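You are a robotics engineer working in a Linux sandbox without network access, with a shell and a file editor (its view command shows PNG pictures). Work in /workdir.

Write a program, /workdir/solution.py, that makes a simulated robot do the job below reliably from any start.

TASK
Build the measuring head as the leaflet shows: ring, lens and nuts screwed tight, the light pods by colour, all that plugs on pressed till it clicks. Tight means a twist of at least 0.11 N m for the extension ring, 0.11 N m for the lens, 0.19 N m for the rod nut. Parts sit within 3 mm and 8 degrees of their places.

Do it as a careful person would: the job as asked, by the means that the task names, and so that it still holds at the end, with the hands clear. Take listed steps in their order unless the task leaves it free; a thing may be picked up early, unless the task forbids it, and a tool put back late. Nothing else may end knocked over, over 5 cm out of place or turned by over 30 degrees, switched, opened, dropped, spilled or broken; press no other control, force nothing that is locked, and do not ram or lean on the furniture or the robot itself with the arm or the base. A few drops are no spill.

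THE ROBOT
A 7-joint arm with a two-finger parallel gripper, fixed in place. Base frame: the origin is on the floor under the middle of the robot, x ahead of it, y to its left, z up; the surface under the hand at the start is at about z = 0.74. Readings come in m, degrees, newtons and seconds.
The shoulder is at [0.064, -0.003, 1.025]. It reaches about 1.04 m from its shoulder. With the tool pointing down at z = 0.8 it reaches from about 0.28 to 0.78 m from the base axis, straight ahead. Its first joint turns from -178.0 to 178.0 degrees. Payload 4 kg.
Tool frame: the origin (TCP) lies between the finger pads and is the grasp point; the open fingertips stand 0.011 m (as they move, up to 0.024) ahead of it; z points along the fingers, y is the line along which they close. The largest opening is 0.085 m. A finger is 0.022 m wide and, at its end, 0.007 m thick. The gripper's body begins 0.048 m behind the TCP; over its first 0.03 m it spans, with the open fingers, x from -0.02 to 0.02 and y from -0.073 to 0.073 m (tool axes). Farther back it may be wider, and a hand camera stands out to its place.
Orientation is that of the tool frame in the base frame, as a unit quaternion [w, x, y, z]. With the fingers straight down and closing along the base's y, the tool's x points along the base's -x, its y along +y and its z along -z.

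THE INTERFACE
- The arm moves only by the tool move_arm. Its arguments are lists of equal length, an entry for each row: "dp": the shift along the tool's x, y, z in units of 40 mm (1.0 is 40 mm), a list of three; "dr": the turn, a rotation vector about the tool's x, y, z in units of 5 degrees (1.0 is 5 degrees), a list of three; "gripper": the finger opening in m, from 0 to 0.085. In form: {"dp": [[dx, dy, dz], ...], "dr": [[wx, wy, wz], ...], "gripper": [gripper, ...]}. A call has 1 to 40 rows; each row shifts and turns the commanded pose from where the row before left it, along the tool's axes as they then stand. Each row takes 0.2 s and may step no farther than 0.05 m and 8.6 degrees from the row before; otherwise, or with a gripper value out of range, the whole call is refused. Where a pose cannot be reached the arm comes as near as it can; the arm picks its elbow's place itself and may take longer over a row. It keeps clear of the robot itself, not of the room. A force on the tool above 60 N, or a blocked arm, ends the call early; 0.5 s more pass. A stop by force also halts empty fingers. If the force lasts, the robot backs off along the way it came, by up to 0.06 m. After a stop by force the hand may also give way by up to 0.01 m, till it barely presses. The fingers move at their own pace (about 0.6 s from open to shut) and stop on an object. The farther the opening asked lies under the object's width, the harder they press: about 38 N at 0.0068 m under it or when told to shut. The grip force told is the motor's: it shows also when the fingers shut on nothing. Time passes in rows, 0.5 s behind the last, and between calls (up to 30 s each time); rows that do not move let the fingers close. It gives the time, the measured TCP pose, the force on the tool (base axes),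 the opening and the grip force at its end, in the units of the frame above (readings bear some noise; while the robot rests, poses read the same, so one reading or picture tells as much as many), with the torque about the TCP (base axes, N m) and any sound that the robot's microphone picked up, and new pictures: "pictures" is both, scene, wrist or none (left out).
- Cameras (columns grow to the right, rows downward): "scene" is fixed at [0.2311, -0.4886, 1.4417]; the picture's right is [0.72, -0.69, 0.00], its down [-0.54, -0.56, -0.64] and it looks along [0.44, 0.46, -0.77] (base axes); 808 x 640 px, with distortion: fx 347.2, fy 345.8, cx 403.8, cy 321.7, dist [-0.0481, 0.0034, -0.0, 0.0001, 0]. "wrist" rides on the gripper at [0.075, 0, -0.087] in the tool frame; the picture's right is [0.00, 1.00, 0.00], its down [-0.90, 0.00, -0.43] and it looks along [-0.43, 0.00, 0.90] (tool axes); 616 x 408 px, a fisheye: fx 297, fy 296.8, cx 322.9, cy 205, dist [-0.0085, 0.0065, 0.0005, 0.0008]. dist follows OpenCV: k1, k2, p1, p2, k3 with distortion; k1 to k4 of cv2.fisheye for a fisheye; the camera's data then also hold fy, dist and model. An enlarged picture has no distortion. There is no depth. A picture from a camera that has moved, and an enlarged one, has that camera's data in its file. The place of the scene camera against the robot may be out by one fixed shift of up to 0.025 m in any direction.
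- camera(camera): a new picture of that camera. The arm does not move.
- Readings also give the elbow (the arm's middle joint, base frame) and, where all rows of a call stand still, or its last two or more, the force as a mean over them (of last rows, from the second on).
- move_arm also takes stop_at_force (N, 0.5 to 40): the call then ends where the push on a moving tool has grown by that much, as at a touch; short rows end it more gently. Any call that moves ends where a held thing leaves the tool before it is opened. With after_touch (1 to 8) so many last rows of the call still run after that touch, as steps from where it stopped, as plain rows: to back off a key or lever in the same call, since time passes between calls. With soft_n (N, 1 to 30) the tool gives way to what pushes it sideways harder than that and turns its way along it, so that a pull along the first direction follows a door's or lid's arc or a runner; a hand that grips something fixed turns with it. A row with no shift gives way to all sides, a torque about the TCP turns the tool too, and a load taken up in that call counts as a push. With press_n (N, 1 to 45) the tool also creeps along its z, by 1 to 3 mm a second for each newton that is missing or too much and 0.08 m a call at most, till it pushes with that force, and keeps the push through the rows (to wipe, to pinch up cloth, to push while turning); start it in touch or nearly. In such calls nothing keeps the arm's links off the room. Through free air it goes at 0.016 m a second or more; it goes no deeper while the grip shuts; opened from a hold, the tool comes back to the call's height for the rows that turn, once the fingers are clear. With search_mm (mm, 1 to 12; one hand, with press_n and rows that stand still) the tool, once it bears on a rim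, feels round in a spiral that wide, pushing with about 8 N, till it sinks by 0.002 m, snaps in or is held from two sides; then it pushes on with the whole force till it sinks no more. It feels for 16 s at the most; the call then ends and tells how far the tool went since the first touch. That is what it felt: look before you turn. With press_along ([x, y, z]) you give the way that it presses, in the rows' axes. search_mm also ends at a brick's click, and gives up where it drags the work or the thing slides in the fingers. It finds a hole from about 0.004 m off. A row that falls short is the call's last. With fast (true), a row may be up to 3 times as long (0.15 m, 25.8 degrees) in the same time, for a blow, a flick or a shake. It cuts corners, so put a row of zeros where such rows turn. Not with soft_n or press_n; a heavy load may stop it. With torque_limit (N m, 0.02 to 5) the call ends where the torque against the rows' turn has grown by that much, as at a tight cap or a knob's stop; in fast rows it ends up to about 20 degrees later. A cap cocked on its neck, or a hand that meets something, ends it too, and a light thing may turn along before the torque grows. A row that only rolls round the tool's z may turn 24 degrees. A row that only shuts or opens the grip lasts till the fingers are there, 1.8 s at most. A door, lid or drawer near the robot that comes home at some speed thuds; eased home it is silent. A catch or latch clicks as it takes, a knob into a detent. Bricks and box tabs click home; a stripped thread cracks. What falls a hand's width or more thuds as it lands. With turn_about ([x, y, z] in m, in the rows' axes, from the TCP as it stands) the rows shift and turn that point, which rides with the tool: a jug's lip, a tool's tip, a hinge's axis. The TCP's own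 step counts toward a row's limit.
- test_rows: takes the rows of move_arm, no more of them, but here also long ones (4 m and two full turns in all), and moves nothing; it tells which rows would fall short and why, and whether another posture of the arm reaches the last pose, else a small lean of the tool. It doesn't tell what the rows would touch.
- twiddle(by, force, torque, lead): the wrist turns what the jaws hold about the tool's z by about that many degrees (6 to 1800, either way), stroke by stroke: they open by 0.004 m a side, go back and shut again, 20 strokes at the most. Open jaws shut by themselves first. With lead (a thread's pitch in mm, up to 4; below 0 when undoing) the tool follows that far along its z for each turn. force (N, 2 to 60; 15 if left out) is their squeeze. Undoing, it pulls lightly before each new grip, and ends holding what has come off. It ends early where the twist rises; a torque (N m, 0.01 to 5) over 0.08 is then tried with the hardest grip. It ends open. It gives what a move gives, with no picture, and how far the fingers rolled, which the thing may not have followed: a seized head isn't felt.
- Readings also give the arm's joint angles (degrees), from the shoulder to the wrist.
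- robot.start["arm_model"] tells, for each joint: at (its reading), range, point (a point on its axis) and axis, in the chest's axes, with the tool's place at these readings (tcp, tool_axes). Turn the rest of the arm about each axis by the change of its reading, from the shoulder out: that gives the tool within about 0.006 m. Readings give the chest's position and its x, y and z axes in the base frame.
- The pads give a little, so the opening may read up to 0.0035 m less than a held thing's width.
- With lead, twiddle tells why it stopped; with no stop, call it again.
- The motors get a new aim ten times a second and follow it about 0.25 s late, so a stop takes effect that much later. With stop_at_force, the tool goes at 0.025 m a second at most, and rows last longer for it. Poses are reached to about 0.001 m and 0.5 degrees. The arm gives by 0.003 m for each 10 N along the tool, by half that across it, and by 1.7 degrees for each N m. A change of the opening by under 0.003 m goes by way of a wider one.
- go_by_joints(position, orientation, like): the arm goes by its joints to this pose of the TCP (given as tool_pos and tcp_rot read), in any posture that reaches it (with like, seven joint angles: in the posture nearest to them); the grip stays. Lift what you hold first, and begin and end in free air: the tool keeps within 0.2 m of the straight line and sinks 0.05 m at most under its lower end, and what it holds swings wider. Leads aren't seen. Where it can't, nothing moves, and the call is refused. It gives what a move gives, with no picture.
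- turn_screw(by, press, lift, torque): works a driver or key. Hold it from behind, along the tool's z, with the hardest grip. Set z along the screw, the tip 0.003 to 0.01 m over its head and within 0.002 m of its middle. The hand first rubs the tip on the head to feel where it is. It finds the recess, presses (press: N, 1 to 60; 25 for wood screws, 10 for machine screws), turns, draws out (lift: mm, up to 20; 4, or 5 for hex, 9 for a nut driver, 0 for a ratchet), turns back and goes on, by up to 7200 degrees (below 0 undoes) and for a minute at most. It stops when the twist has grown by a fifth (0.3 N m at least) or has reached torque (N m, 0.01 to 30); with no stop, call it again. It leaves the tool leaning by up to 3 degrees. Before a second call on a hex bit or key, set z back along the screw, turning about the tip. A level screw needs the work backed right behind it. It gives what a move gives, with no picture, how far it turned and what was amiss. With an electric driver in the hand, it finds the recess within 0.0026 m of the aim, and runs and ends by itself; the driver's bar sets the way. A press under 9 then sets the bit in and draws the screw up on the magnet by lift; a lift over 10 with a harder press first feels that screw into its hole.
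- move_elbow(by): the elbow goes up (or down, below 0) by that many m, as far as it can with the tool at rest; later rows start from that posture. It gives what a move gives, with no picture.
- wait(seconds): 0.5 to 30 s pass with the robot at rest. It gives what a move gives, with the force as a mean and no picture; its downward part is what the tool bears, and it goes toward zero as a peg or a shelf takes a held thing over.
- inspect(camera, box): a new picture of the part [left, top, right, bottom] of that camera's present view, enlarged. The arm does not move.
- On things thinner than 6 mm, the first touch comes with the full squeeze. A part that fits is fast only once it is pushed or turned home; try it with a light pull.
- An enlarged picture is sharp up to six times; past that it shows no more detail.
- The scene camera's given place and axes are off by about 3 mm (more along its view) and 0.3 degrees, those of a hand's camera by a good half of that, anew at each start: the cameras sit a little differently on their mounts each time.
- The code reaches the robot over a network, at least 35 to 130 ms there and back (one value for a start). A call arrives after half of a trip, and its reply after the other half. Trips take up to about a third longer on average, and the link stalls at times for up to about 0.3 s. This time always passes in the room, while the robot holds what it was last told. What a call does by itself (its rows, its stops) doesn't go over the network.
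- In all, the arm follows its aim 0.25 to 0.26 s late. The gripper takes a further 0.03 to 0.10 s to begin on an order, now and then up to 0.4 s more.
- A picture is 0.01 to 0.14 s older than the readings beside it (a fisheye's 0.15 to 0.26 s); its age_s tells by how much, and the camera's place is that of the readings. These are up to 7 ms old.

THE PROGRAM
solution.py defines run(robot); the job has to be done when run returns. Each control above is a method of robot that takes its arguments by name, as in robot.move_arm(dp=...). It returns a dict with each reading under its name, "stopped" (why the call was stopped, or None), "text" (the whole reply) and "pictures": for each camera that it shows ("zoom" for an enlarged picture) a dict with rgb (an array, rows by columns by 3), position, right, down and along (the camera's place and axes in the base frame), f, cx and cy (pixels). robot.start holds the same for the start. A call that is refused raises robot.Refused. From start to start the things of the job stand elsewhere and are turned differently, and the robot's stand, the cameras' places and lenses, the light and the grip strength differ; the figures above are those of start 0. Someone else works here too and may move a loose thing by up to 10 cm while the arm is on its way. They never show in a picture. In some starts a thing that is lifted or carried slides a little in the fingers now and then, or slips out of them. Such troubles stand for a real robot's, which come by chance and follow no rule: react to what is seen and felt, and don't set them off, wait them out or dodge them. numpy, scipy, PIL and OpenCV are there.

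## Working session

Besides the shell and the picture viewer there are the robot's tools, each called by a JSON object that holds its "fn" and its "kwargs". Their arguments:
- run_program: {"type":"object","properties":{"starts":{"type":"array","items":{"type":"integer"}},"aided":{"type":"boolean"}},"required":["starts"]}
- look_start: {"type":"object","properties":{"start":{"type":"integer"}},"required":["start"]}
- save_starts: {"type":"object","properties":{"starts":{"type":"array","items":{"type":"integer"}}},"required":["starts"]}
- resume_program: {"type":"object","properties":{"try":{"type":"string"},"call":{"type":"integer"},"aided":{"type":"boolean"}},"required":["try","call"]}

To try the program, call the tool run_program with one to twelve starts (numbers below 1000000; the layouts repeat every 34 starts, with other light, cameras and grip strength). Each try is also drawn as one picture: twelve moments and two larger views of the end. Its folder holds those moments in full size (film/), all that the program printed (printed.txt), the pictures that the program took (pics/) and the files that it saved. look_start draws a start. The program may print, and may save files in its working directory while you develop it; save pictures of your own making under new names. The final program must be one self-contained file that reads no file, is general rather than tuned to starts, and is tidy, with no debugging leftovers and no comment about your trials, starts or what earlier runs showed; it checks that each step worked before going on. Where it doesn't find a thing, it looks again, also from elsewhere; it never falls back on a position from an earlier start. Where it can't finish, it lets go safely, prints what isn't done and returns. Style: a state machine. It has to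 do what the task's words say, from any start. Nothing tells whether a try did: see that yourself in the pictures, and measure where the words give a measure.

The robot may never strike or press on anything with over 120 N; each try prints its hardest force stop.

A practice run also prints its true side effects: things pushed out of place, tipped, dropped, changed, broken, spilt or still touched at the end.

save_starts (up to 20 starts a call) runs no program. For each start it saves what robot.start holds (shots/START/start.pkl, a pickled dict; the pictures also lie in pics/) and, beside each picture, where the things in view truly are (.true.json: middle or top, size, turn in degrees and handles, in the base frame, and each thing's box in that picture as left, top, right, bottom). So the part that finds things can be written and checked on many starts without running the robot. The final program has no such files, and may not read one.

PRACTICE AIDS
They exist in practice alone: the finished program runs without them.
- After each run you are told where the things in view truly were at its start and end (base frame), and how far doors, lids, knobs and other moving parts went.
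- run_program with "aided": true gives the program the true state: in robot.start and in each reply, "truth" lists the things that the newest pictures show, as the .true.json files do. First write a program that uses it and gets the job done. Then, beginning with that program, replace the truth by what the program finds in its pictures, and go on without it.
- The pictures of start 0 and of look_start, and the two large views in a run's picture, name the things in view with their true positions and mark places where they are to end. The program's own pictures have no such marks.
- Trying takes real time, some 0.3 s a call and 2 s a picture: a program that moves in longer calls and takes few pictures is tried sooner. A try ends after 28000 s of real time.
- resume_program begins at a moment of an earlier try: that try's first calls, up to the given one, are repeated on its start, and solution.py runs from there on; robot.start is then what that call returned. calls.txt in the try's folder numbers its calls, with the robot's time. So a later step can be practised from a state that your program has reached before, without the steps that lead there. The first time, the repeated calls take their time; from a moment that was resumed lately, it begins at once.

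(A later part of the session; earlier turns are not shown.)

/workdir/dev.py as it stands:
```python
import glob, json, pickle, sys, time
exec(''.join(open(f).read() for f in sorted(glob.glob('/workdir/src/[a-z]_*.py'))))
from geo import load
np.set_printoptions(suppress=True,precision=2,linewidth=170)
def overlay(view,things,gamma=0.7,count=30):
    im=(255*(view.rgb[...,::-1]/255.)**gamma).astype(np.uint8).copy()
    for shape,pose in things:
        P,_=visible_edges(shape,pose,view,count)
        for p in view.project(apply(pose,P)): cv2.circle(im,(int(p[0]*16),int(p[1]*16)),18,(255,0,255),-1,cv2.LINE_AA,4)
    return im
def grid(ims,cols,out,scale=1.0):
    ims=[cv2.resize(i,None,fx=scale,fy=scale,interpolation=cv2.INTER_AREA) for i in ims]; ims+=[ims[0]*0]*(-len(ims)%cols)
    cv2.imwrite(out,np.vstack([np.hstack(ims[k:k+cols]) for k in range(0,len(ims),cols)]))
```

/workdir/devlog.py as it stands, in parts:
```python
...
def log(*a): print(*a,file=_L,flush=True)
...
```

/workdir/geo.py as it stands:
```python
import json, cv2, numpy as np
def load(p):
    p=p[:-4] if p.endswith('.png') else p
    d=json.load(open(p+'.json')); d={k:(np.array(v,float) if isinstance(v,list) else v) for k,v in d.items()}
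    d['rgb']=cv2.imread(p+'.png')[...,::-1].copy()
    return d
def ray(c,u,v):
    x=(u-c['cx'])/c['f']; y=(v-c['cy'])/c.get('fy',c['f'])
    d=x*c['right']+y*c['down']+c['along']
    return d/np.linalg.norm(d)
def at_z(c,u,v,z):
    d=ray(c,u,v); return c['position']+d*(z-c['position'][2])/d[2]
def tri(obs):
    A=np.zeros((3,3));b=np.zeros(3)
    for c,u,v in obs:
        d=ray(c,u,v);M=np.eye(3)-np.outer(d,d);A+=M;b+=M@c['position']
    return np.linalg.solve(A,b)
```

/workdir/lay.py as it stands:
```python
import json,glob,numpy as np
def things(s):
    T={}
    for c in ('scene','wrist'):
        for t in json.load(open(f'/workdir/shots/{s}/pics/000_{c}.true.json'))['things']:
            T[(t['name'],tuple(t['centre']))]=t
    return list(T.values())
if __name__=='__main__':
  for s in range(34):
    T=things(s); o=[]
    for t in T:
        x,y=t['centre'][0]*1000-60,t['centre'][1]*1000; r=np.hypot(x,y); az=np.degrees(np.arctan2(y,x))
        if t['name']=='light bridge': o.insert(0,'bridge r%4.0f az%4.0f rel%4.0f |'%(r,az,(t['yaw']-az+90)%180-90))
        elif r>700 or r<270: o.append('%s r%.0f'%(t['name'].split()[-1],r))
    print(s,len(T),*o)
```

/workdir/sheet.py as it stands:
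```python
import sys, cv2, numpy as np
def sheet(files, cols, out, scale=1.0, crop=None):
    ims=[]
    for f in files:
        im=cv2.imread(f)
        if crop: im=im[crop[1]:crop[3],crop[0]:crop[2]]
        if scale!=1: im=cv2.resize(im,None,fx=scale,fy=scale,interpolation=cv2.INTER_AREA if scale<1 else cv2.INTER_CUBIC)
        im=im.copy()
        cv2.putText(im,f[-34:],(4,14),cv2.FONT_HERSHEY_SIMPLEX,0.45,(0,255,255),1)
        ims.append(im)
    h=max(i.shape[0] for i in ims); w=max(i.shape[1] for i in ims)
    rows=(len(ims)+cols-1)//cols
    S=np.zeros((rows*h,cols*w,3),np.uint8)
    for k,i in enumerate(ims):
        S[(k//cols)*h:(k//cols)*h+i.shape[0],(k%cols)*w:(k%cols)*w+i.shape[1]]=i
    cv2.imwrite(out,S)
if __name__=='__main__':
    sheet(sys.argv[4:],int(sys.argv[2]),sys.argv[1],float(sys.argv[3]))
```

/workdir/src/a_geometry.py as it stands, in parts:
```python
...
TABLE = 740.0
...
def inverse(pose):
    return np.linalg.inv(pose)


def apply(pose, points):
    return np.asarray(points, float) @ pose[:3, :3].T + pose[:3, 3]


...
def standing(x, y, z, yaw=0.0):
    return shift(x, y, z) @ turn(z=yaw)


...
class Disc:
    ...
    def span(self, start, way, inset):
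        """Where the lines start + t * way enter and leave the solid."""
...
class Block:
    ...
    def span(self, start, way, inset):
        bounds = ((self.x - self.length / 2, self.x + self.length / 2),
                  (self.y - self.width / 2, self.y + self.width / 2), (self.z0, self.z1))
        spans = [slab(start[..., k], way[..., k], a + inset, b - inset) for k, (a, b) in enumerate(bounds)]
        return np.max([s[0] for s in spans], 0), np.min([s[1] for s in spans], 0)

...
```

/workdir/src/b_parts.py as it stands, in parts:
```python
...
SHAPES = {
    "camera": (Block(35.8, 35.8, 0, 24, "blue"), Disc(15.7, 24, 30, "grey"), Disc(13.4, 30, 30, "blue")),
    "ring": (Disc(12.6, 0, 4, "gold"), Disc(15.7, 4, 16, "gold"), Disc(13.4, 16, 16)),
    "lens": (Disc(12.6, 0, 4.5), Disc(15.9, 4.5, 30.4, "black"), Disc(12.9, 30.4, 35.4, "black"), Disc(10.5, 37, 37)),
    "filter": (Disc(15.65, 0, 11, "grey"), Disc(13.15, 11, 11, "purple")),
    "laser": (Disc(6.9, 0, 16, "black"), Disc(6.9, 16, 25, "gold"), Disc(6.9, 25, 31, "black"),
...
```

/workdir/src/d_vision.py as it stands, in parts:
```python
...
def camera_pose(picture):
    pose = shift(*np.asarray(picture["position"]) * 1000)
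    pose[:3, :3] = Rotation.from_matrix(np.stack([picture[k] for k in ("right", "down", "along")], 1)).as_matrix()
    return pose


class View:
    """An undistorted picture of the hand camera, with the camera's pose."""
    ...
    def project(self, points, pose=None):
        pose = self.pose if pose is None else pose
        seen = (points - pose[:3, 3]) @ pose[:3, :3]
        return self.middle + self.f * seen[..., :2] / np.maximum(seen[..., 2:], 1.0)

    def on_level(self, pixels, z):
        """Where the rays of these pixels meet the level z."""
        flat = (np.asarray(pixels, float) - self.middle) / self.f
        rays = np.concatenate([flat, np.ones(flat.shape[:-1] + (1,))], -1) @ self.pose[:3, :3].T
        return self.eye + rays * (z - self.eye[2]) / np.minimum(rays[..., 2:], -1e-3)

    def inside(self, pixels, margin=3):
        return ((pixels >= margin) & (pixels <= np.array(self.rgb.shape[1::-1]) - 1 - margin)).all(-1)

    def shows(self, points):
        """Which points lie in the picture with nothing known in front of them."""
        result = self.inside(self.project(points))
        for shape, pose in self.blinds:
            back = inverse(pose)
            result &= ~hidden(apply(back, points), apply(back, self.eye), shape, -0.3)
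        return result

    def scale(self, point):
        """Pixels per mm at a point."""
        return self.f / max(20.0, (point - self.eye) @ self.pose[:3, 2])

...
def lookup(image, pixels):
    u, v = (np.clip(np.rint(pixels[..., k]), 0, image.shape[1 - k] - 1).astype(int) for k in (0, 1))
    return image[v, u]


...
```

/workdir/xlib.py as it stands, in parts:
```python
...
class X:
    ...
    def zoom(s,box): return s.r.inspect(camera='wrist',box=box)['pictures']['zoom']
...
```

{"fn": "run_program", "kwargs": {"starts": [34,35,39,42,45,48,51,55,58,59,63,65], "aided": true}}

```text
start 34: the program ran to its end; ended at 20 s after 20 calls; force stops 0; side effects: none; picture: runs/019_start34/film.png
truly, at the start (base frame, m): spacer tube middle [0.521, 0.317, 0.785], turned -86.0 degrees; spacer tube middle [0.524, 0.271, 0.785], turned -86.0 degrees; light bridge middle [0.576, -0.453, 0.748], turned -166.0 degrees; camera middle [0.33, 0.151, 0.755], turned -12.0 degrees; extension ring middle [0.398, 0.178, 0.748], turned -105.0 degrees; lens middle [0.439, 0.249, 0.758], turned 175.0 degrees; filter middle [0.603, 0.329, 0.745], turned 21.0 degrees; line laser middle [0.345, 0.248, 0.761], turned 81.0 degrees; line laser middle [0.339, 0.203, 0.761], turned -81.0 degrees; light driver middle [0.449, 0.105, 0.749], turned -130.0 degrees; rod nut middle [0.574, -0.183, 0.747], turned 161.0 degrees; rod nut middle [0.595, -0.251, 0.747], turned -102.0 degrees; light pod middle [0.549, -0.267, 0.747], turned -11.0 degrees; light pod middle [0.376, -0.15, 0.747], turned 65.0 degrees; light pod middle [0.455, -0.327, 0.747], turned -91.0 degrees; light pod middle [0.515, -0.197, 0.747], turned -108.0 degrees
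truly, at the end (base frame, m): spacer tube middle [0.521, 0.317, 0.785], turned -86.0 degrees; spacer tube middle [0.524, 0.271, 0.785], turned -86.0 degrees; light bridge middle [0.576, -0.453, 0.748], turned -166.0 degrees; camera middle [0.33, 0.151, 0.755], turned -12.0 degrees; extension ring middle [0.398, 0.178, 0.748], turned -105.0 degrees; lens middle [0.439, 0.249, 0.758], turned 175.0 degrees; filter middle [0.603, 0.329, 0.745], turned 21.0 degrees; line laser middle [0.345, 0.248, 0.761], turned 81.0 degrees; line laser middle [0.339, 0.203, 0.761], turned -81.0 degrees; light driver middle [0.449, 0.105, 0.749], turned -130.0 degrees; rod nut middle [0.574, -0.183, 0.747], turned 161.0 degrees; rod nut middle [0.595, -0.251, 0.747], turned -102.0 degrees; light pod middle [0.549, -0.267, 0.747], turned -11.0 degrees; light pod middle [0.376, -0.15, 0.747], turned 65.0 degrees; light pod middle [0.455, -0.327, 0.747], turned -91.0 degrees; light pod middle [0.515, -0.197, 0.747], turned -108.0 degrees

start 35: the program ran to its end; ended at 19 s after 20 calls; force stops 0; side effects: none; picture: runs/019_start35/film.png
truly, at the start (base frame, m): spacer tube middle [0.307, 0.64, 0.785], turned -45.0 degrees; spacer tube middle [0.339, 0.608, 0.785], turned -45.0 degrees; light bridge middle [0.739, 0.132, 0.748], turned 16.0 degrees; camera middle [0.254, 0.573, 0.755], turned 88.0 degrees; extension ring middle [0.174, 0.499, 0.748], turned -54.0 degrees; lens middle [0.086, 0.562, 0.758], turned -173.0 degrees; filter middle [0.305, 0.739, 0.745], turned -96.0 degrees; line laser middle [0.329, 0.295, 0.761], turned -146.0 degrees; line laser middle [0.466, 0.343, 0.773], turned 138.0 degrees; light driver middle [0.437, 0.488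, 0.749], turned -61.0 degrees; rod nut middle [0.395, 0.285, 0.747], turned 121.0 degrees; rod nut middle [0.517, 0.179, 0.747], turned -44.0 degrees; light pod middle [0.516, 0.023, 0.747], turned -56.0 degrees; light pod middle [0.467, 0.235, 0.747], turned 144.0 degrees; light pod middle [0.604, 0.062, 0.747], turned 13.0 degrees; light pod middle [0.487, 0.122, 0.747], turned 103.0 degrees
truly, at the end (base frame, m): spacer tube middle [0.307, 0.64, 0.785], turned -45.0 degrees; spacer tube middle [0.339, 0.608, 0.785], turned -45.0 degrees; light bridge middle [0.739, 0.132, 0.748], turned 16.0 degrees; camera middle [0.254, 0.573, 0.755], turned 88.0 degrees; extension ring middle [0.174, 0.499, 0.748], turned -54.0 degrees; lens middle [0.086, 0.562, 0.758], turned -173.0 degrees; filter middle [0.305, 0.739, 0.745], turned -96.0 degrees; line laser middle [0.329, 0.295, 0.761], turned -146.0 degrees; line laser middle [0.466, 0.343, 0.773], turned 138.0 degrees; light driver middle [0.437, 0.488, 0.749], turned -61.0 degrees; rod nut middle [0.395, 0.285, 0.747], turned 121.0 degrees; rod nut middle [0.517, 0.179, 0.747], turned -44.0 degrees; light pod middle [0.516, 0.023, 0.747], turned -56.0 degrees; light pod middle [0.467, 0.235, 0.747], turned 144.0 degrees; light pod middle [0.604, 0.062, 0.747], turned 13.0 degrees; light pod middle [0.487, 0.122, 0.747], turned 103.0 degrees

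start 39: the program ran to its end; ended at 22 s after 20 calls; force stops 0; side effects: none; picture: runs/019_start39/film.png
truly, at the start (base frame, m): spacer tube middle [0.323, 0.594, 0.785], turned -80.0 degrees; spacer tube middle [0.331, 0.548, 0.785], turned -80.0 degrees; light bridge middle [0.825, 0.179, 0.748], turned -153.0 degrees; camera middle [0.362, 0.238, 0.755], turned 56.0 degrees; extension ring middle [0.172, 0.406, 0.748], turned -110.0 degrees; lens middle [0.254, 0.451, 0.758], turned -109.0 degrees; filter middle [0.158, 0.584, 0.745], turned 165.0 degrees; line laser middle [0.164, 0.507, 0.761], turned 122.0 degrees; line laser middle [0.371, 0.372, 0.759], turned -145.0 degrees; light driver middle [0.058, 0.487, 0.749], turned 58.0 degrees; rod nut middle [0.663, 0.214, 0.747], turned -105.0 degrees; rod nut middle [0.64, 0.269, 0.747], turned -44.0 degrees; light pod middle [0.593, 0.146, 0.747], turned 45.0 degrees; light pod middle [0.45, 0.105, 0.747], turned -38.0 degrees; light pod middle [0.621, -0.043, 0.747], turned -159.0 degrees; light pod middle [0.578, 0.069, 0.747], turned -41.0 degrees
truly, at the end (base frame, m): spacer tube middle [0.323, 0.594, 0.785], turned -80.0 degrees; spacer tube middle [0.331, 0.548, 0.785], turned -80.0 degrees; light bridge middle [0.825, 0.179, 0.748], turned -153.0 degrees; camera middle [0.362, 0.238, 0.755], turned 56.0 degrees; extension ring middle [0.172, 0.406, 0.748], turned -110.0 degrees; lens middle [0.254, 0.451, 0.758], turned -109.0 degrees; filter middle [0.158, 0.584, 0.745], turned 165.0 degrees; line laser middle [0.164, 0.507, 0.761], turned 122.0 degrees; line laser middle [0.371, 0.372, 0.759], turned -145.0 degrees; light driver middle [0.058, 0.487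, 0.749], turned 58.0 degrees; rod nut middle [0.663, 0.214, 0.747], turned -105.0 degrees; rod nut middle [0.64, 0.269, 0.747], turned -44.0 degrees; light pod middle [0.593, 0.146, 0.747], turned 45.0 degrees; light pod middle [0.45, 0.105, 0.747], turned -38.0 degrees; light pod middle [0.621, -0.043, 0.747], turned -159.0 degrees; light pod middle [0.578, 0.069, 0.747], turned -41.0 degrees

start 42: the program ran to its end; ended at 20 s after 20 calls; force stops 0; side effects: none; picture: runs/019_start42/film.png
truly, at the start (base frame, m): spacer tube middle [0.281, 0.543, 0.785], turned -58.0 degrees; spacer tube middle [0.305, 0.504, 0.785], turned -58.0 degrees; light bridge middle [0.851, 0.07, 0.748], turned -99.0 degrees; camera middle [0.465, 0.111, 0.755], turned -151.0 degrees; extension ring middle [0.098, 0.395, 0.748], turned 22.0 degrees; lens middle [0.125, 0.575, 0.758], turned -63.0 degrees; filter middle [0.284, 0.255, 0.745], turned -29.0 degrees; line laser middle [0.201, 0.368, 0.761], turned 118.0 degrees; line laser middle [0.483, 0.323, 0.773], turned -100.0 degrees; light driver middle [0.388, 0.753, 0.749], turned -125.0 degrees; rod nut middle [0.599, 0.27, 0.747], turned -79.0 degrees; rod nut middle [0.717, 0.092, 0.747], turned 61.0 degrees; light pod middle [0.521, 0.082, 0.747], turned 38.0 degrees; light pod middle [0.473, 0.017, 0.747], turned 11.0 degrees; light pod middle [0.584, -0.058, 0.747], turned 123.0 degrees; light pod middle [0.545, -0.032, 0.747], turned -78.0 degrees
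truly, at the end (base frame, m): spacer tube middle [0.281, 0.543, 0.785], turned -58.0 degrees; spacer tube middle [0.305, 0.504, 0.785], turned -58.0 degrees; light bridge middle [0.851, 0.07, 0.748], turned -99.0 degrees; camera middle [0.465, 0.111, 0.755], turned -151.0 degrees; extension ring middle [0.098, 0.395, 0.748], turned 22.0 degrees; lens middle [0.125, 0.575, 0.758], turned -63.0 degrees; filter middle [0.284, 0.255, 0.745], turned -29.0 degrees; line laser middle [0.201, 0.368, 0.761], turned 118.0 degrees; line laser middle [0.483, 0.323, 0.773], turned -100.0 degrees; light driver middle [0.388, 0.753, 0.749], turned -125.0 degrees; rod nut middle [0.599, 0.27, 0.747], turned -79.0 degrees; rod nut middle [0.717, 0.092, 0.747], turned 61.0 degrees; light pod middle [0.521, 0.082, 0.747], turned 38.0 degrees; light pod middle [0.473, 0.017, 0.747], turned 11.0 degrees; light pod middle [0.584, -0.058, 0.747], turned 123.0 degrees; light pod middle [0.545, -0.032, 0.747], turned -78.0 degrees

start 45: the program ran to its end; ended at 21 s after 20 calls; force stops 0; side effects: none; picture: runs/019_start45/film.png
truly, at the start (base frame, m): spacer tube middle [0.459, 0.593, 0.785], turned -46.0 degrees; spacer tube middle [0.491, 0.56, 0.785], turned -46.0 degrees; light bridge middle [0.939, 0.076, 0.748], turned 180.0 degrees; camera middle [0.373, 0.295, 0.755], turned 39.0 degrees; extension ring middle [0.229, 0.356, 0.748], turned 110.0 degrees; lens middle [0.271, 0.588, 0.758], turned -13.0 degrees; filter middle [0.484, 0.113, 0.745], turned -101.0 degrees; line laser middle [0.295, 0.546, 0.761], turned 35.0 degrees; line laser middle [0.717, 0.292, 0.761], turned 118.0 degrees; light driver middle [0.449, 0.207, 0.749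], turned 88.0 degrees; rod nut middle [0.643, 0.355, 0.747], turned 48.0 degrees; rod nut middle [0.811, 0.215, 0.747], turned -43.0 degrees; light pod middle [0.67, 0.045, 0.747], turned 110.0 degrees; light pod middle [0.684, 0.215, 0.747], turned -37.0 degrees; light pod middle [0.793, 0.024, 0.747], turned 10.0 degrees; light pod middle [0.569, 0.071, 0.747], turned 8.0 degrees
truly, at the end (base frame, m): spacer tube middle [0.459, 0.593, 0.785], turned -46.0 degrees; spacer tube middle [0.491, 0.56, 0.785], turned -46.0 degrees; light bridge middle [0.939, 0.076, 0.748], turned 180.0 degrees; camera middle [0.373, 0.295, 0.755], turned 39.0 degrees; extension ring middle [0.229, 0.356, 0.748], turned 110.0 degrees; lens middle [0.271, 0.588, 0.758], turned -13.0 degrees; filter middle [0.484, 0.113, 0.745], turned -101.0 degrees; line laser middle [0.295, 0.546, 0.761], turned 35.0 degrees; line laser middle [0.717, 0.292, 0.761], turned 118.0 degrees; light driver middle [0.449, 0.207, 0.749], turned 88.0 degrees; rod nut middle [0.643, 0.355, 0.747], turned 48.0 degrees; rod nut middle [0.811, 0.215, 0.747], turned -43.0 degrees; light pod middle [0.67, 0.045, 0.747], turned 110.0 degrees; light pod middle [0.684, 0.215, 0.747], turned -37.0 degrees; light pod middle [0.793, 0.024, 0.747], turned 10.0 degrees; light pod middle [0.569, 0.071, 0.747], turned 8.0 degrees

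start 48: the program ran to its end; ended at 18 s after 20 calls; force stops 0; side effects: none; picture: runs/019_start48/film.png
truly, at the start (base frame, m): spacer tube middle [0.406, 0.539, 0.785], turned -41.0 degrees; spacer tube middle [0.441, 0.509, 0.785], turned -41.0 degrees; light bridge middle [0.882, 0.274, 0.748], turned -28.0 degrees; camera middle [0.357, 0.324, 0.755], turned 157.0 degrees; extension ring middle [0.352, 0.507, 0.748], turned -29.0 degrees; lens middle [0.245, 0.486, 0.758], turned -55.0 degrees; filter middle [0.58, 0.405, 0.745], turned -128.0 degrees; line laser middle [0.647, 0.329, 0.761], turned 105.0 degrees; line laser middle [0.305, 0.525, 0.761], turned 48.0 degrees; light driver middle [0.173, 0.596, 0.749], turned -56.0 degrees; rod nut middle [0.59, 0.167, 0.747], turned 95.0 degrees; rod nut middle [0.682, 0.288, 0.747], turned 155.0 degrees; light pod middle [0.652, 0.122, 0.747], turned -76.0 degrees; light pod middle [0.554, 0.116, 0.747], turned -172.0 degrees; light pod middle [0.742, 0.079, 0.747], turned -39.0 degrees; light pod middle [0.536, 0.066, 0.747], turned -147.0 degrees
truly, at the end (base frame, m): spacer tube middle [0.406, 0.539, 0.785], turned -41.0 degrees; spacer tube middle [0.441, 0.509, 0.785], turned -41.0 degrees; light bridge middle [0.882, 0.274, 0.748], turned -28.0 degrees; camera middle [0.357, 0.324, 0.755], turned 157.0 degrees; extension ring middle [0.352, 0.507, 0.748], turned -29.0 degrees; lens middle [0.245, 0.486, 0.758], turned -55.0 degrees; filter middle [0.58, 0.405, 0.745], turned -128.0 degrees; line laser middle [0.647, 0.329, 0.761], turned 105.0 degrees; line laser middle [0.305, 0.525, 0.761], turned 48.0 degrees; light driver middle [0.173, 0.596, 0.749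], turned -56.0 degrees; rod nut middle [0.59, 0.167, 0.747], turned 95.0 degrees; rod nut middle [0.682, 0.288, 0.747], turned 155.0 degrees; light pod middle [0.652, 0.122, 0.747], turned -76.0 degrees; light pod middle [0.554, 0.116, 0.747], turned -172.0 degrees; light pod middle [0.742, 0.079, 0.747], turned -39.0 degrees; light pod middle [0.536, 0.066, 0.747], turned -147.0 degrees

start 51: the program ran to its end; ended at 32 s after 20 calls; force stops 0; side effects: none; picture: runs/019_start51/film.png
truly, at the start (base frame, m): spacer tube middle [0.743, 0.357, 0.785], turned -92.0 degrees; spacer tube middle [0.741, 0.311, 0.785], turned -92.0 degrees; light bridge middle [0.887, -0.292, 0.748], turned -134.0 degrees; camera middle [0.538, 0.029, 0.755], turned 169.0 degrees; extension ring middle [0.553, 0.155, 0.748], turned 9.0 degrees; lens middle [0.532, 0.413, 0.758], turned 29.0 degrees; filter middle [0.49, 0.311, 0.745], turned -36.0 degrees; line laser middle [0.496, -0.035, 0.761], turned 64.0 degrees; line laser middle [0.676, 0.16, 0.761], turned -32.0 degrees; light driver middle [0.585, 0.258, 0.749], turned 124.0 degrees; rod nut middle [0.753, -0.093, 0.747], turned 5.0 degrees; rod nut middle [0.727, -0.18, 0.747], turned 45.0 degrees; light pod middle [0.71, -0.297, 0.747], turned 93.0 degrees; light pod middle [0.674, -0.115, 0.747], turned -170.0 degrees; light pod middle [0.542, -0.401, 0.747], turned -43.0 degrees; light pod middle [0.639, -0.341, 0.747], turned 163.0 degrees
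truly, at the end (base frame, m): spacer tube middle [0.743, 0.357, 0.785], turned -92.0 degrees; spacer tube middle [0.741, 0.311, 0.785], turned -92.0 degrees; light bridge middle [0.887, -0.292, 0.748], turned -134.0 degrees; camera middle [0.538, 0.029, 0.755], turned 169.0 degrees; extension ring middle [0.553, 0.155, 0.748], turned 9.0 degrees; lens middle [0.532, 0.413, 0.758], turned 29.0 degrees; filter middle [0.49, 0.311, 0.745], turned -36.0 degrees; line laser middle [0.496, -0.035, 0.761], turned 64.0 degrees; line laser middle [0.676, 0.16, 0.761], turned -32.0 degrees; light driver middle [0.585, 0.258, 0.749], turned 124.0 degrees; rod nut middle [0.753, -0.093, 0.747], turned 5.0 degrees; rod nut middle [0.727, -0.18, 0.747], turned 45.0 degrees; light pod middle [0.71, -0.297, 0.747], turned 93.0 degrees; light pod middle [0.542, -0.401, 0.747], turned -43.0 degrees; light pod middle [0.639, -0.341, 0.747], turned 163.0 degrees

start 55: the program ran to its end; ended at 20 s after 20 calls; force stops 0; side effects: none; picture: runs/019_start55/film.png
truly, at the start (base frame, m): spacer tube middle [0.404, 0.586, 0.785], turned -46.0 degrees; spacer tube middle [0.436, 0.553, 0.785], turned -46.0 degrees; light bridge middle [0.836, 0.297, 0.748], turned -38.0 degrees; camera middle [0.207, 0.499, 0.755], turned -24.0 degrees; extension ring middle [0.401, 0.385, 0.748], turned 30.0 degrees; lens middle [0.247, 0.394, 0.758], turned 98.0 degrees; filter middle [0.576, 0.47, 0.745], turned -141.0 degrees; line laser middle [0.538, 0.577, 0.761], turned -155.0 degrees; line laser middle [0.691, 0.224, 0.747], turned -143.0 degrees; light driver middle [0.351, 0.483, 0.749], turned -162.0 degrees; rod nut middle [0.557, 0.153, 0.747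], turned 51.0 degrees; rod nut middle [0.8, 0.173, 0.747], turned 7.0 degrees; light pod middle [0.63, 0.121, 0.747], turned -89.0 degrees; light pod middle [0.734, 0.241, 0.747], turned -51.0 degrees; light pod middle [0.646, -0.045, 0.747], turned -49.0 degrees; light pod middle [0.666, 0.005, 0.747], turned 42.0 degrees
truly, at the end (base frame, m): spacer tube middle [0.404, 0.586, 0.785], turned -46.0 degrees; spacer tube middle [0.436, 0.553, 0.785], turned -46.0 degrees; light bridge middle [0.836, 0.297, 0.748], turned -38.0 degrees; camera middle [0.207, 0.499, 0.755], turned -24.0 degrees; extension ring middle [0.401, 0.385, 0.748], turned 30.0 degrees; lens middle [0.247, 0.394, 0.758], turned 98.0 degrees; filter middle [0.576, 0.47, 0.745], turned -141.0 degrees; line laser middle [0.538, 0.577, 0.761], turned -155.0 degrees; line laser middle [0.691, 0.224, 0.747], turned -143.0 degrees; light driver middle [0.351, 0.483, 0.749], turned -162.0 degrees; rod nut middle [0.557, 0.153, 0.747], turned 51.0 degrees; rod nut middle [0.8, 0.173, 0.747], turned 7.0 degrees; light pod middle [0.63, 0.121, 0.747], turned -89.0 degrees; light pod middle [0.734, 0.241, 0.747], turned -51.0 degrees; light pod middle [0.646, -0.045, 0.747], turned -49.0 degrees; light pod middle [0.666, 0.005, 0.747], turned 42.0 degrees

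start 58: the program ran to its end; ended at 21 s after 20 calls; force stops 0; side effects: none; picture: runs/019_start58/film.png
truly, at the start (base frame, m): spacer tube middle [0.291, 0.632, 0.785], turned -36.0 degrees; spacer tube middle [0.328, 0.605, 0.785], turned -36.0 degrees; light bridge middle [0.78, 0.096, 0.748], turned 47.0 degrees; camera middle [0.556, 0.358, 0.755], turned -36.0 degrees; extension ring middle [0.258, 0.454, 0.748], turned 59.0 degrees; lens middle [0.3, 0.376, 0.758], turned 110.0 degrees; filter middle [0.462, 0.414, 0.745], turned 81.0 degrees; line laser middle [0.505, 0.365, 0.747], turned 135.0 degrees; line laser middle [0.358, 0.347, 0.773], turned -120.0 degrees; light driver middle [0.386, 0.442, 0.749], turned -78.0 degrees; rod nut middle [0.54, 0.199, 0.747], turned 162.0 degrees; rod nut middle [0.652, 0.109, 0.747], turned -4.0 degrees; light pod middle [0.643, 0.04, 0.747], turned 119.0 degrees; light pod middle [0.448, 0.191, 0.747], turned -100.0 degrees; light pod middle [0.554, -0.061, 0.747], turned 76.0 degrees; light pod middle [0.539, 0.13, 0.747], turned -45.0 degrees
truly, at the end (base frame, m): spacer tube middle [0.291, 0.632, 0.785], turned -36.0 degrees; spacer tube middle [0.328, 0.605, 0.785], turned -36.0 degrees; camera middle [0.556, 0.358, 0.755], turned -36.0 degrees; extension ring middle [0.258, 0.454, 0.748], turned 59.0 degrees; lens middle [0.3, 0.376, 0.758], turned 110.0 degrees; filter middle [0.462, 0.414, 0.745], turned 81.0 degrees; line laser middle [0.505, 0.365, 0.747], turned 135.0 degrees; line laser middle [0.358, 0.347, 0.773], turned -120.0 degrees; light driver middle [0.386, 0.442, 0.749], turned -78.0 degrees; rod nut middle [0.54, 0.199, 0.747], turned 162.0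 degrees; light pod middle [0.448, 0.191, 0.747], turned -100.0 degrees; light pod middle [0.554, -0.061, 0.747], turned 76.0 degrees; light pod middle [0.539, 0.13, 0.747], turned -45.0 degrees

start 59: the program crashed; ended at 1 s after 2 calls; force stops 0; side effects: none; picture: runs/019_start59/film.png
truly, at the start (base frame, m): spacer tube middle [0.292, 0.613, 0.785], turned -17.0 degrees; spacer tube middle [0.336, 0.6, 0.785], turned -17.0 degrees; light bridge middle [0.819, 0.286, 0.748], turned 134.0 degrees; camera middle [0.424, 0.24, 0.755], turned 41.0 degrees; extension ring middle [0.322, 0.442, 0.748], turned -20.0 degrees; lens middle [0.21, 0.626, 0.758], turned 176.0 degrees; filter middle [0.245, 0.674, 0.745], turned 55.0 degrees; line laser middle [0.293, 0.739, 0.761], turned -126.0 degrees; line laser middle [0.367, 0.365, 0.761], turned 86.0 degrees; light driver middle [0.208, 0.432, 0.749], turned -137.0 degrees; rod nut middle [0.696, 0.284, 0.747], turned -168.0 degrees; rod nut middle [0.765, 0.197, 0.747], turned -169.0 degrees; light pod middle [0.557, 0.095, 0.747], turned -161.0 degrees; light pod middle [0.605, 0.257, 0.747], turned -120.0 degrees; light pod middle [0.742, 0.109, 0.747], turned 76.0 degrees; light pod middle [0.594, 0.118, 0.747], turned 3.0 degrees
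truly, at the end (base frame, m): spacer tube middle [0.292, 0.613, 0.785], turned -17.0 degrees; spacer tube middle [0.336, 0.6, 0.785], turned -17.0 degrees; light bridge middle [0.819, 0.286, 0.748], turned 134.0 degrees; camera middle [0.424, 0.24, 0.755], turned 41.0 degrees; extension ring middle [0.322, 0.442, 0.748], turned -20.0 degrees; lens middle [0.21, 0.626, 0.758], turned 176.0 degrees; filter middle [0.245, 0.674, 0.745], turned 55.0 degrees; line laser middle [0.293, 0.739, 0.761], turned -126.0 degrees; line laser middle [0.367, 0.365, 0.761], turned 86.0 degrees; light driver middle [0.208, 0.432, 0.749], turned -137.0 degrees; rod nut middle [0.696, 0.284, 0.747], turned -168.0 degrees; rod nut middle [0.765, 0.197, 0.747], turned -169.0 degrees; light pod middle [0.557, 0.095, 0.747], turned -161.0 degrees; light pod middle [0.605, 0.257, 0.747], turned -120.0 degrees; light pod middle [0.742, 0.109, 0.747], turned 76.0 degrees; light pod middle [0.594, 0.118, 0.747], turned 3.0 degrees
Traceback (most recent call last):
  File "solution.py", line 569, in run
    arm.unfold(pose(azimuth(arm.pose[:3,3]),420,1110)); log(arm.reply['joint angles'],arm.reply['time'])
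    ~~~~~~~~~~^^^^^^^^^^^^^^^^^^^^^^^^^^^^^^^^^^^^^^^^
  File "solution.py", line 539, in unfold
    self.note(self.robot.go_by_joints(position=(goal[:3, 3] / 1000).tolist(),
              ~~~~~~~~~~~~~~~~~~~~~~~^^^^^^^^^^^^^^^^^^^^^^^^^^^^^^^^^^^^^^^^
Refused: it found no way there; nothing moved

start 63: the program ran to its end; ended at 20 s after 20 calls; force stops 0; side effects: none; picture: runs/019_start63/film.png
truly, at the start (base frame, m): spacer tube middle [0.3, 0.658, 0.785], turned -69.0 degrees; spacer tube middle [0.317, 0.615, 0.785], turned -69.0 degrees; light bridge middle [0.76, 0.116, 0.748], turned -135.0 degrees; camera middle [0.419, 0.476, 0.755], turned -142.0 degrees; extension ring middle [0.209, 0.4, 0.748], turned -124.0 degrees; lens middle [0.093, 0.59, 0.758], turned -124.0 degrees; filter middle [0.588, 0.386, 0.745], turned -102.0 degrees; line laser middle [0.205, 0.543, 0.761], turned 158.0 degrees; line laser middle [0.551, 0.441, 0.761], turned -59.0 degrees; light driver middle [0.36, 0.239, 0.749], turned 124.0 degrees; rod nut middle [0.529, 0.193, 0.748], turned -80.0 degrees; rod nut middle [0.634, 0.093, 0.747], turned 74.0 degrees; light pod middle [0.444, 0.058, 0.747], turned 138.0 degrees; light pod middle [0.47, 0.112, 0.747], turned 51.0 degrees; light pod middle [0.598, -0.085, 0.747], turned -69.0 degrees; light pod middle [0.584, 0.074, 0.747], turned 118.0 degrees
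truly, at the end (base frame, m): spacer tube middle [0.3, 0.658, 0.785], turned -69.0 degrees; spacer tube middle [0.317, 0.615, 0.785], turned -69.0 degrees; light bridge middle [0.76, 0.116, 0.748], turned -135.0 degrees; camera middle [0.419, 0.476, 0.755], turned -142.0 degrees; extension ring middle [0.209, 0.4, 0.748], turned -124.0 degrees; lens middle [0.093, 0.59, 0.758], turned -124.0 degrees; filter middle [0.588, 0.386, 0.745], turned -102.0 degrees; line laser middle [0.205, 0.543, 0.761], turned 158.0 degrees; line laser middle [0.551, 0.441, 0.761], turned -59.0 degrees; light driver middle [0.36, 0.239, 0.749], turned 124.0 degrees; rod nut middle [0.529, 0.193, 0.748], turned -80.0 degrees; rod nut middle [0.634, 0.093, 0.747], turned 74.0 degrees; light pod middle [0.444, 0.058, 0.747], turned 138.0 degrees; light pod middle [0.47, 0.112, 0.747], turned 51.0 degrees; light pod middle [0.598, -0.085, 0.747], turned -69.0 degrees; light pod middle [0.584, 0.074, 0.747], turned 118.0 degrees

start 65: the program ran to its end; ended at 37 s after 21 calls; force stops 0; side effects: none; picture: runs/019_start65/film.png
truly, at the start (base frame, m): spacer tube middle [0.543, 0.196, 0.785], turned -102.0 degrees; spacer tube middle [0.534, 0.151, 0.785], turned -102.0 degrees; light bridge middle [0.746, -0.491, 0.748], turned 143.0 degrees; camera middle [0.393, -0.246, 0.755], turned 90.0 degrees; extension ring middle [0.353, 0.129, 0.748], turned -144.0 degrees; lens middle [0.344, 0.247, 0.758], turned -46.0 degrees; filter middle [0.327, -0.117, 0.745], turned 58.0 degrees; line laser middle [0.469, -0.134, 0.773], turned 52.0 degrees; line laser middle [0.494, -0.02, 0.761], turned -38.0 degrees; light driver middle [0.416, 0.008, 0.749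], turned 32.0 degrees; rod nut middle [0.423, -0.368, 0.747], turned -33.0 degrees; rod nut middle [0.522, -0.537, 0.747], turned -126.0 degrees; light pod middle [0.365, -0.446, 0.747], turned 50.0 degrees; light pod middle [0.41, -0.417, 0.747], turned 149.0 degrees; light pod middle [0.436, -0.496, 0.747], turned 114.0 degrees; light pod middle [0.34, -0.376, 0.747], turned -65.0 degrees
truly, at the end (base frame, m): spacer tube middle [0.543, 0.196, 0.785], turned -102.0 degrees; spacer tube middle [0.534, 0.151, 0.785], turned -102.0 degrees; light bridge middle [0.746, -0.491, 0.748], turned 143.0 degrees; camera middle [0.393, -0.246, 0.755], turned 90.0 degrees; extension ring middle [0.353, 0.129, 0.748], turned -144.0 degrees; lens middle [0.344, 0.247, 0.758], turned -46.0 degrees; filter middle [0.327, -0.117, 0.745], turned 58.0 degrees; line laser middle [0.469, -0.134, 0.773], turned 52.0 degrees; line laser middle [0.494, -0.02, 0.761], turned -38.0 degrees; light driver middle [0.416, 0.008, 0.749], turned 32.0 degrees; rod nut middle [0.423, -0.368, 0.747], turned -33.0 degrees; rod nut middle [0.522, -0.537, 0.747], turned -126.0 degrees; light pod middle [0.365, -0.446, 0.747], turned 50.0 degrees; light pod middle [0.41, -0.417, 0.747], turned 149.0 degrees; light pod middle [0.436, -0.496, 0.747], turned 114.0 degrees; light pod middle [0.34, -0.376, 0.747], turned -65.0 degrees
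```

```bash
cd /workdir; for d in $(ls -d runs/*|tail -12); do echo $d $(stat -c '%y' $d/* | sort | sed -n '$p' | cut -c12-19) $(tail -1 $d/calls.txt); done; cat $d/log.txt; ls $d/pics
```

```text
runs/019_start34 22:40:51 20 20.3 s inspect
runs/019_start35 22:40:52 20 18.8 s inspect
runs/019_start39 22:39:06 20 21.8 s inspect
runs/019_start42 22:38:54 20 19.7 s inspect
runs/019_start45 22:40:59 20 21.4 s inspect
runs/019_start48 22:40:09 20 18.0 s inspect
runs/019_start51 22:39:26 20 32.4 s inspect
runs/019_start55 22:40:57 20 19.6 s inspect
runs/019_start58 22:40:01 20 21.2 s inspect
runs/019_start59 22:38:30 1 1.0 s move_arm
runs/019_start63 22:40:01 20 20.1 s inspect
runs/019_start65 22:39:28 21 36.6 s inspect
[-66.4, 14.7, -6.0, 77.6, 1.5, 87.6, 88.5] 12.2
84 [56.9, 36.2, -47.9, 63.8, 26.1, 90.0, 71.7] 23.0
56 [31.1, 34.7, -42.8, 64.2, 23.0, 88.6, 73.3] 25.7
28 [5.5, 32.8, -35.5, 65.0, 18.3, 87.4, 76.9] 28.4
0 [-19.4, 32.0, -29.1, 64.2, 14.8, 87.2, 79.9] 31.1
-28 [-43.1, 30.7, -20.1, 64.2, 9.9, 86.7, 83.4] 33.8
-56 [-66.4, 29.9, -10.8, 64.6, 5.0, 86.1, 86.9] 36.4
000_scene.json
000_scene.png
000_wrist.json
000_wrist.png
007_zoom.json
007_zoom.png
008_zoom.json
008_zoom.png
010_zoom.json
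010_zoom.png
012_zoom.json
012_zoom.png
014_zoom.json
014_zoom.png
015_zoom.json
015_zoom.png
018_zoom.json
018_zoom.png
019_zoom.json
019_zoom.png
021_zoom.json
021_zoom.png
022_zoom.json
022_zoom.png
025_zoom.json
025_zoom.png
026_zoom.json
026_zoom.png
```

```bash
cd /workdir
python sheet.py v/a.png 4 0.62 $(ls runs/019_start55/pics/*zoom.png)
```

```text
(no output)
```

View /workdir/v/a.png

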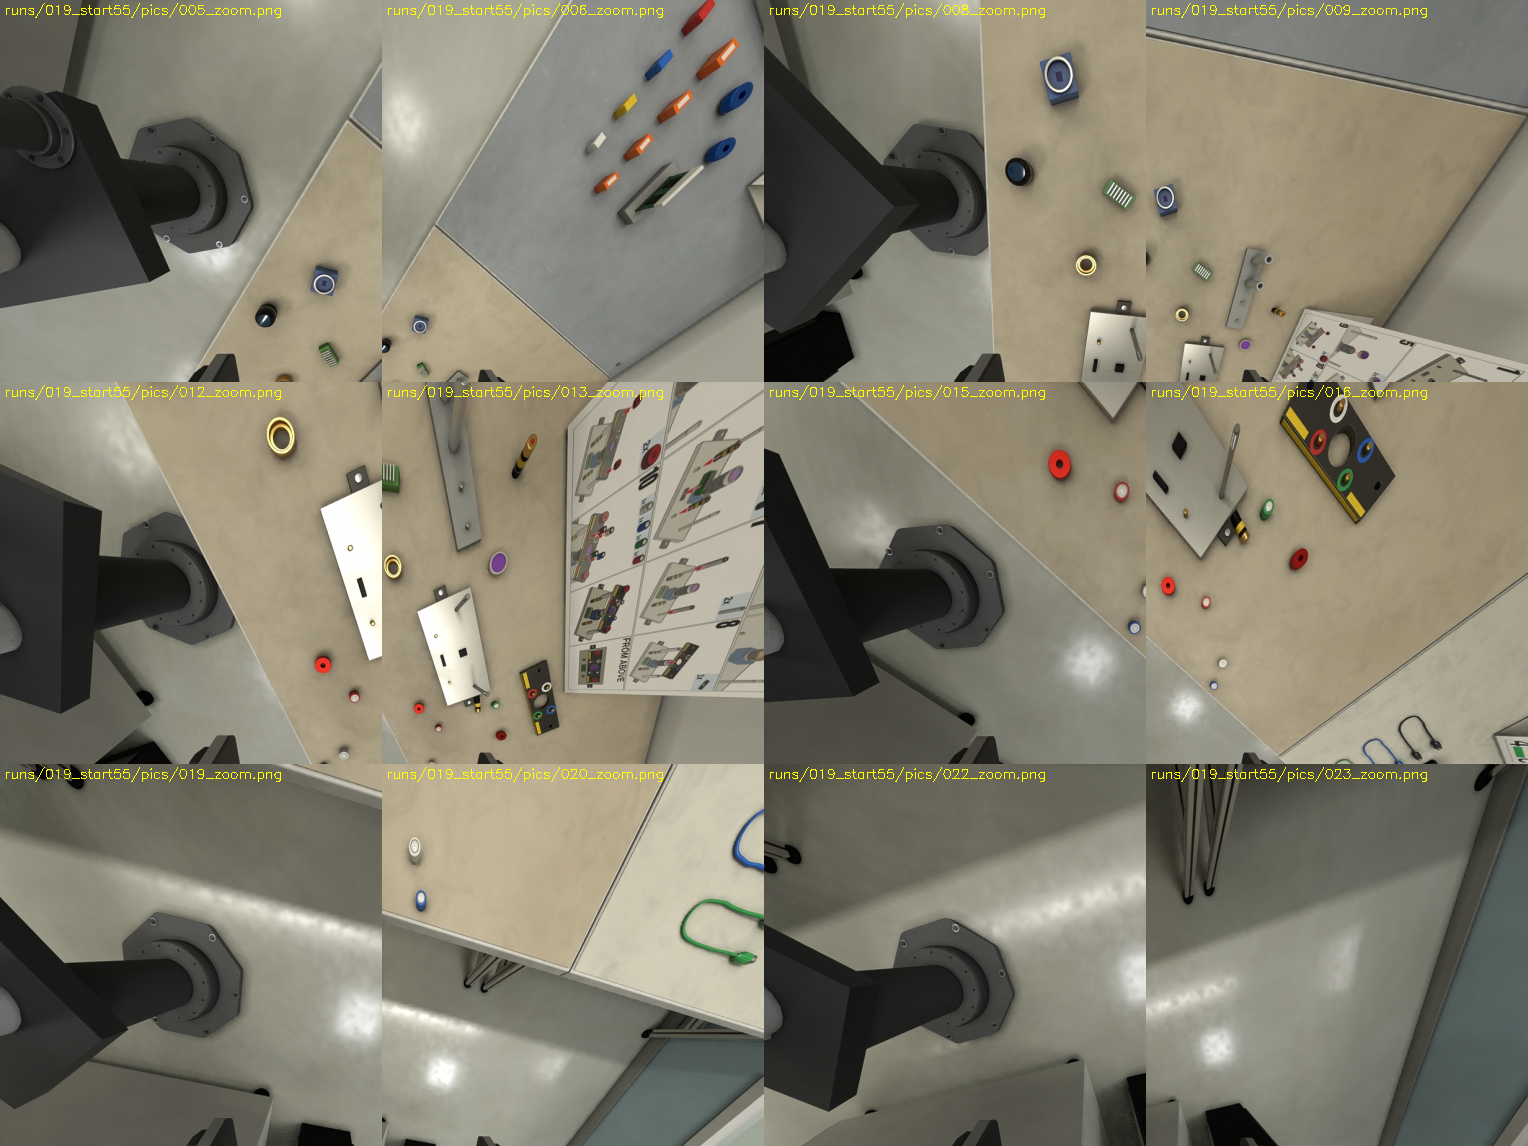

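```bash
cd /workdir && cat >> dev.py <<'E'
from lay import things as lay_things
NAMES={'camera':'camera','extension ring':'ring','lens':'lens','filter':'filter','line laser':'laser','light driver':'driver','spacer tube':'tube','rod nut':'nut','light pod':'pod','light bridge':'bridge'}
def view_of(f,opening=85,me=np.zeros(6)):
    p=load(f); return View(p,camera_pose(p),opening,me)
def views_of(d): return [view_of(f) for f in sorted(glob.glob(d+'/pics/*zoom.png'))]
def truth_of(s):
    return [(NAMES[t['name']],standing(1000*t['centre'][0],1000*t['centre'][1],1000*t['foot_top_z'][0],t['yaw']),t['tilt']) for t in lay_things(s%34)]
SURV=[34,35,39,42,45,48,51,55,58,63,65]
E
cat > c1.py <<'E'
from dev import *
import collections
def paint(shape,pose,view,px):
    back=inverse(pose); eye=apply(back,view.eye); way=apply(back,view.on_level(px,TABLE-50))-eye
    depth=np.full(px.shape[:-1],np.inf); lab=np.full(px.shape[:-1],-1)
    for k,s in enumerate(shape):
        a,b=s.span(eye,way,-0.01*(k+1))
        hit=(a<b)&(a<depth); depth[hit]=a[hit]; lab[hit]=k
    return lab
F=collections.defaultdict(list)
for s in SURV:
    vs=views_of(f'runs/019_start{s}'); T=truth_of(s); tabs=[]
    for v in vs:
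        lg=np.log(cv2.GaussianBlur(v.rgb.astype(np.float32),(0,0),0.7)+8)
        f=np.stack([lg[...,0]-lg[...,1],lg[...,1]-lg[...,2],np.log(np.exp(lg).mean(2))],2)
        for i,(kind,p,tilt) in enumerate(T):
            c=v.project(p[:3,3]); sc=v.scale(p[:3,3])
            if tilt or not v.inside(c,50) or sc<0.9 or not v.shows(p[None,:3,3])[0]: continue
            R=int(sc*(110 if kind=='bridge' else 60 if kind=='tube' else 45)); g=np.stack(np.meshgrid(np.arange(-R,R),np.arange(-R,R)),-1)+np.rint(c)
            lab=paint(SHAPES[kind],p,v,g); val=lookup(f,g); ok=v.inside(g)
            tab=np.median(val[(lab<0)&ok],0)
            if kind!='tube': tabs.append(tab)
            else: continue
            name=kind
            if kind=='pod':
                m=np.median(val[lab==0]-tab,0); name+='_'+('red' if m[0]>0.4 else 'blue' if m[1]<-0.4 else 'green' if m[0]<-0.35 else 'white')
            for k,sol in enumerate(SHAPES[kind]):
                m=cv2.erode((lab==k).astype(np.uint8),np.ones((3,3)))>0
                if (m&ok).any(): F[(name,k if kind not in('driver','bridge') else sol.colour,sol.colour)].append(val[m&ok]-tab)
            m=cv2.dilate((lab>=0).astype(np.uint8),np.ones((5,5)))==0; m&=cv2.dilate((lab>=0).astype(np.uint8),np.ones((13,13)))>0
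            F[('around',0,'')].append(val[m&ok]-tab)
    print(s,np.median(tabs,0),np.std(tabs,0))
for k in sorted(F,key=str):
    x=np.vstack(F[k]); print(k,len(x),*[np.percentile(x[:,j],[10,50,90]) for j in range(3)])
E
python c1.py
```

```text
34 [0.02 0.13 4.98] [0.   0.01 0.05]
35 [0.1  0.2  4.94] [0.02 0.04 0.16]
39 [-0.02  0.14  4.97] [0.   0.01 0.06]
42 [0.1  0.19 4.93] [0.01 0.03 0.12]
45 [0.04 0.17 4.98] [0.   0.01 0.04]
48 [0.08 0.2  4.88] [0.   0.01 0.07]
51 [0.08 0.22 4.94] [0.   0.01 0.04]
55 [0.07 0.18 5.02] [0.   0.01 0.08]
58 [0.04 0.17 5.01] [0.01 0.03 0.1 ]
63 [0.1  0.21 4.99] [0.   0.01 0.08]
65 [0.06 0.17 4.9 ] [0.02 0.03 0.16]
('around', 0, '') 137586 [-0.01  0.    0.01] [-0.02 -0.    0.01] [-0.36 -0.11 -0.01]
('bridge', '', '') 5281 [-0.67 -0.04  0.83] [-0.59 -0.04  0.44] [-1.35 -0.65  0.11]
('bridge', 'black', 'black') 38514 [-0.05 -0.03  0.1 ] [-0.06 -0.04  0.54] [-1.1  -1.05 -0.59]
('bridge', 'gold', 'gold') 2421 [0.06 0.1  0.11] [0.39 1.08 1.16] [-0.9  -0.03 -0.01]
('bridge', 'table', 'table') 5598 [-0.01  0.    0.02] [-0.03 -0.01  0.06] [-1.36 -0.31 -0.12]
('camera', 0, 'blue') 14591 [-0.29 -0.19 -0.05] [-0.49 -0.38 -0.14] [-1.01 -0.65 -0.29]
('camera', 1, 'grey') 2746 [-0.26 -0.08 -0.04] [-0.46 -0.18 -0.1 ] [-0.81 -0.28  0.38]
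('camera', 2, 'blue') 13617 [-0.33 -0.2  -0.05] [-0.56 -0.44 -0.2 ] [-0.83 -0.45 -0.26]
('driver', '', '') 3341 [-0.24 -0.09 -0.05] [-0.12 -0.04  0.2 ] [-0.75 -0.2   0.39]
('driver', 'green', 'green') 6764 [-0.43 -0.33 -0.08] [0.   0.33 0.52] [-1.13 -0.6  -0.16]
('filter', 0, 'grey') 3679 [-0.04  0.01  0.04] [-0.25 -0.04  0.04] [-0.57 -0.25  0.43]
('filter', 1, 'purple') 9359 [0.03 0.5  0.58] [-1.03 -0.93 -0.28] [-0.37 -0.32  0.17]
('laser', 0, 'black') 2351 [-0.    0.03  0.11] [-0.02  0.07  0.4 ] [-2.03 -1.35 -0.49]
('laser', 1, 'gold') 1033 [0.03 0.13 0.14] [0.1  0.69 1.06] [-1.26 -0.68 -0.51]
('laser', 2, 'black') 476 [0.04 0.13 0.17] [0.09 0.39 0.88] [-2.06 -1.   -0.46]
('laser', 3, 'gold') 2843 [0.08 0.17 0.23] [0.18 0.41 0.63] [-1.   -0.54 -0.04]
('laser', 4, 'gold') 1688 [0.03 0.15 0.36] [0.17 0.38 0.51] [-0.55 -0.14  0.28]
('laser', 5, 'red') 364 [0.12 0.27 0.75] [0.14 0.43 0.59] [-0.72 -0.26  0.26]
('lens', 1, 'black') 3843 [-0.02  0.    0.03] [-0.06  0.    0.05] [-1.87 -1.36 -0.78]
('lens', 2, 'black') 1016 [-0.22 -0.05  0.  ] [-0.32 -0.13 -0.04] [-2.09 -1.52 -0.76]
('lens', 3, '') 4620 [-0.4  -0.31 -0.07] [-0.43 -0.38 -0.17] [-1.07 -0.9   0.27]
('nut', 0, 'red') 13579 [0.61 1.35 1.42] [0.03 0.09 0.15] [-0.92 -0.43 -0.23]
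('nut', 1, '') 1065 [0.37 1.31 1.8 ] [-0.11  0.05  0.14] [-1.66 -1.19 -0.51]
('pod_blue', 0, '') 465 [-0.5  -0.28 -0.06] [-0.66 -0.51 -0.15] [-0.78 -0.37 -0.01]
('pod_blue', 2, 'grey') 285 [-0.13 -0.06 -0.05] [-0.27 -0.09 -0.08] [-0.1   0.22  0.29]
('pod_green', 0, '') 1320 [-0.75 -0.48 -0.1 ] [0.01 0.31 0.43] [-1.01 -0.68 -0.05]
('pod_green', 2, 'grey') 695 [-0.23 -0.07 -0.06] [-0.11 -0.09  0.03] [-0.07  0.26  0.33]
('pod_red', 0, '') 316 [0.32 0.61 0.83] [-0.05  0.04  0.09] [-1.09 -0.79 -0.41]
('pod_red', 2, 'grey') 253 [-0.07 -0.06 -0.  ] [-0.11 -0.09 -0.08] [0.16 0.23 0.3 ]
('pod_white', 0, '') 5503 [-0.47 -0.05  0.01] [-0.39 -0.05  0.31] [-0.95 -0.4   0.22]
('pod_white', 2, 'grey') 4424 [-0.08 -0.06 -0.05] [-0.11 -0.09 -0.07] [0.06 0.24 0.32]
('ring', 1, 'gold') 5104 [-0.01  0.15  0.22] [0.1  0.4  0.55] [-0.78 -0.42  0.28]
('ring', 2, '') 16339 [-0.01  0.1   0.24] [-0.04  0.28  0.64] [-1.01 -0.58  0.08]
```

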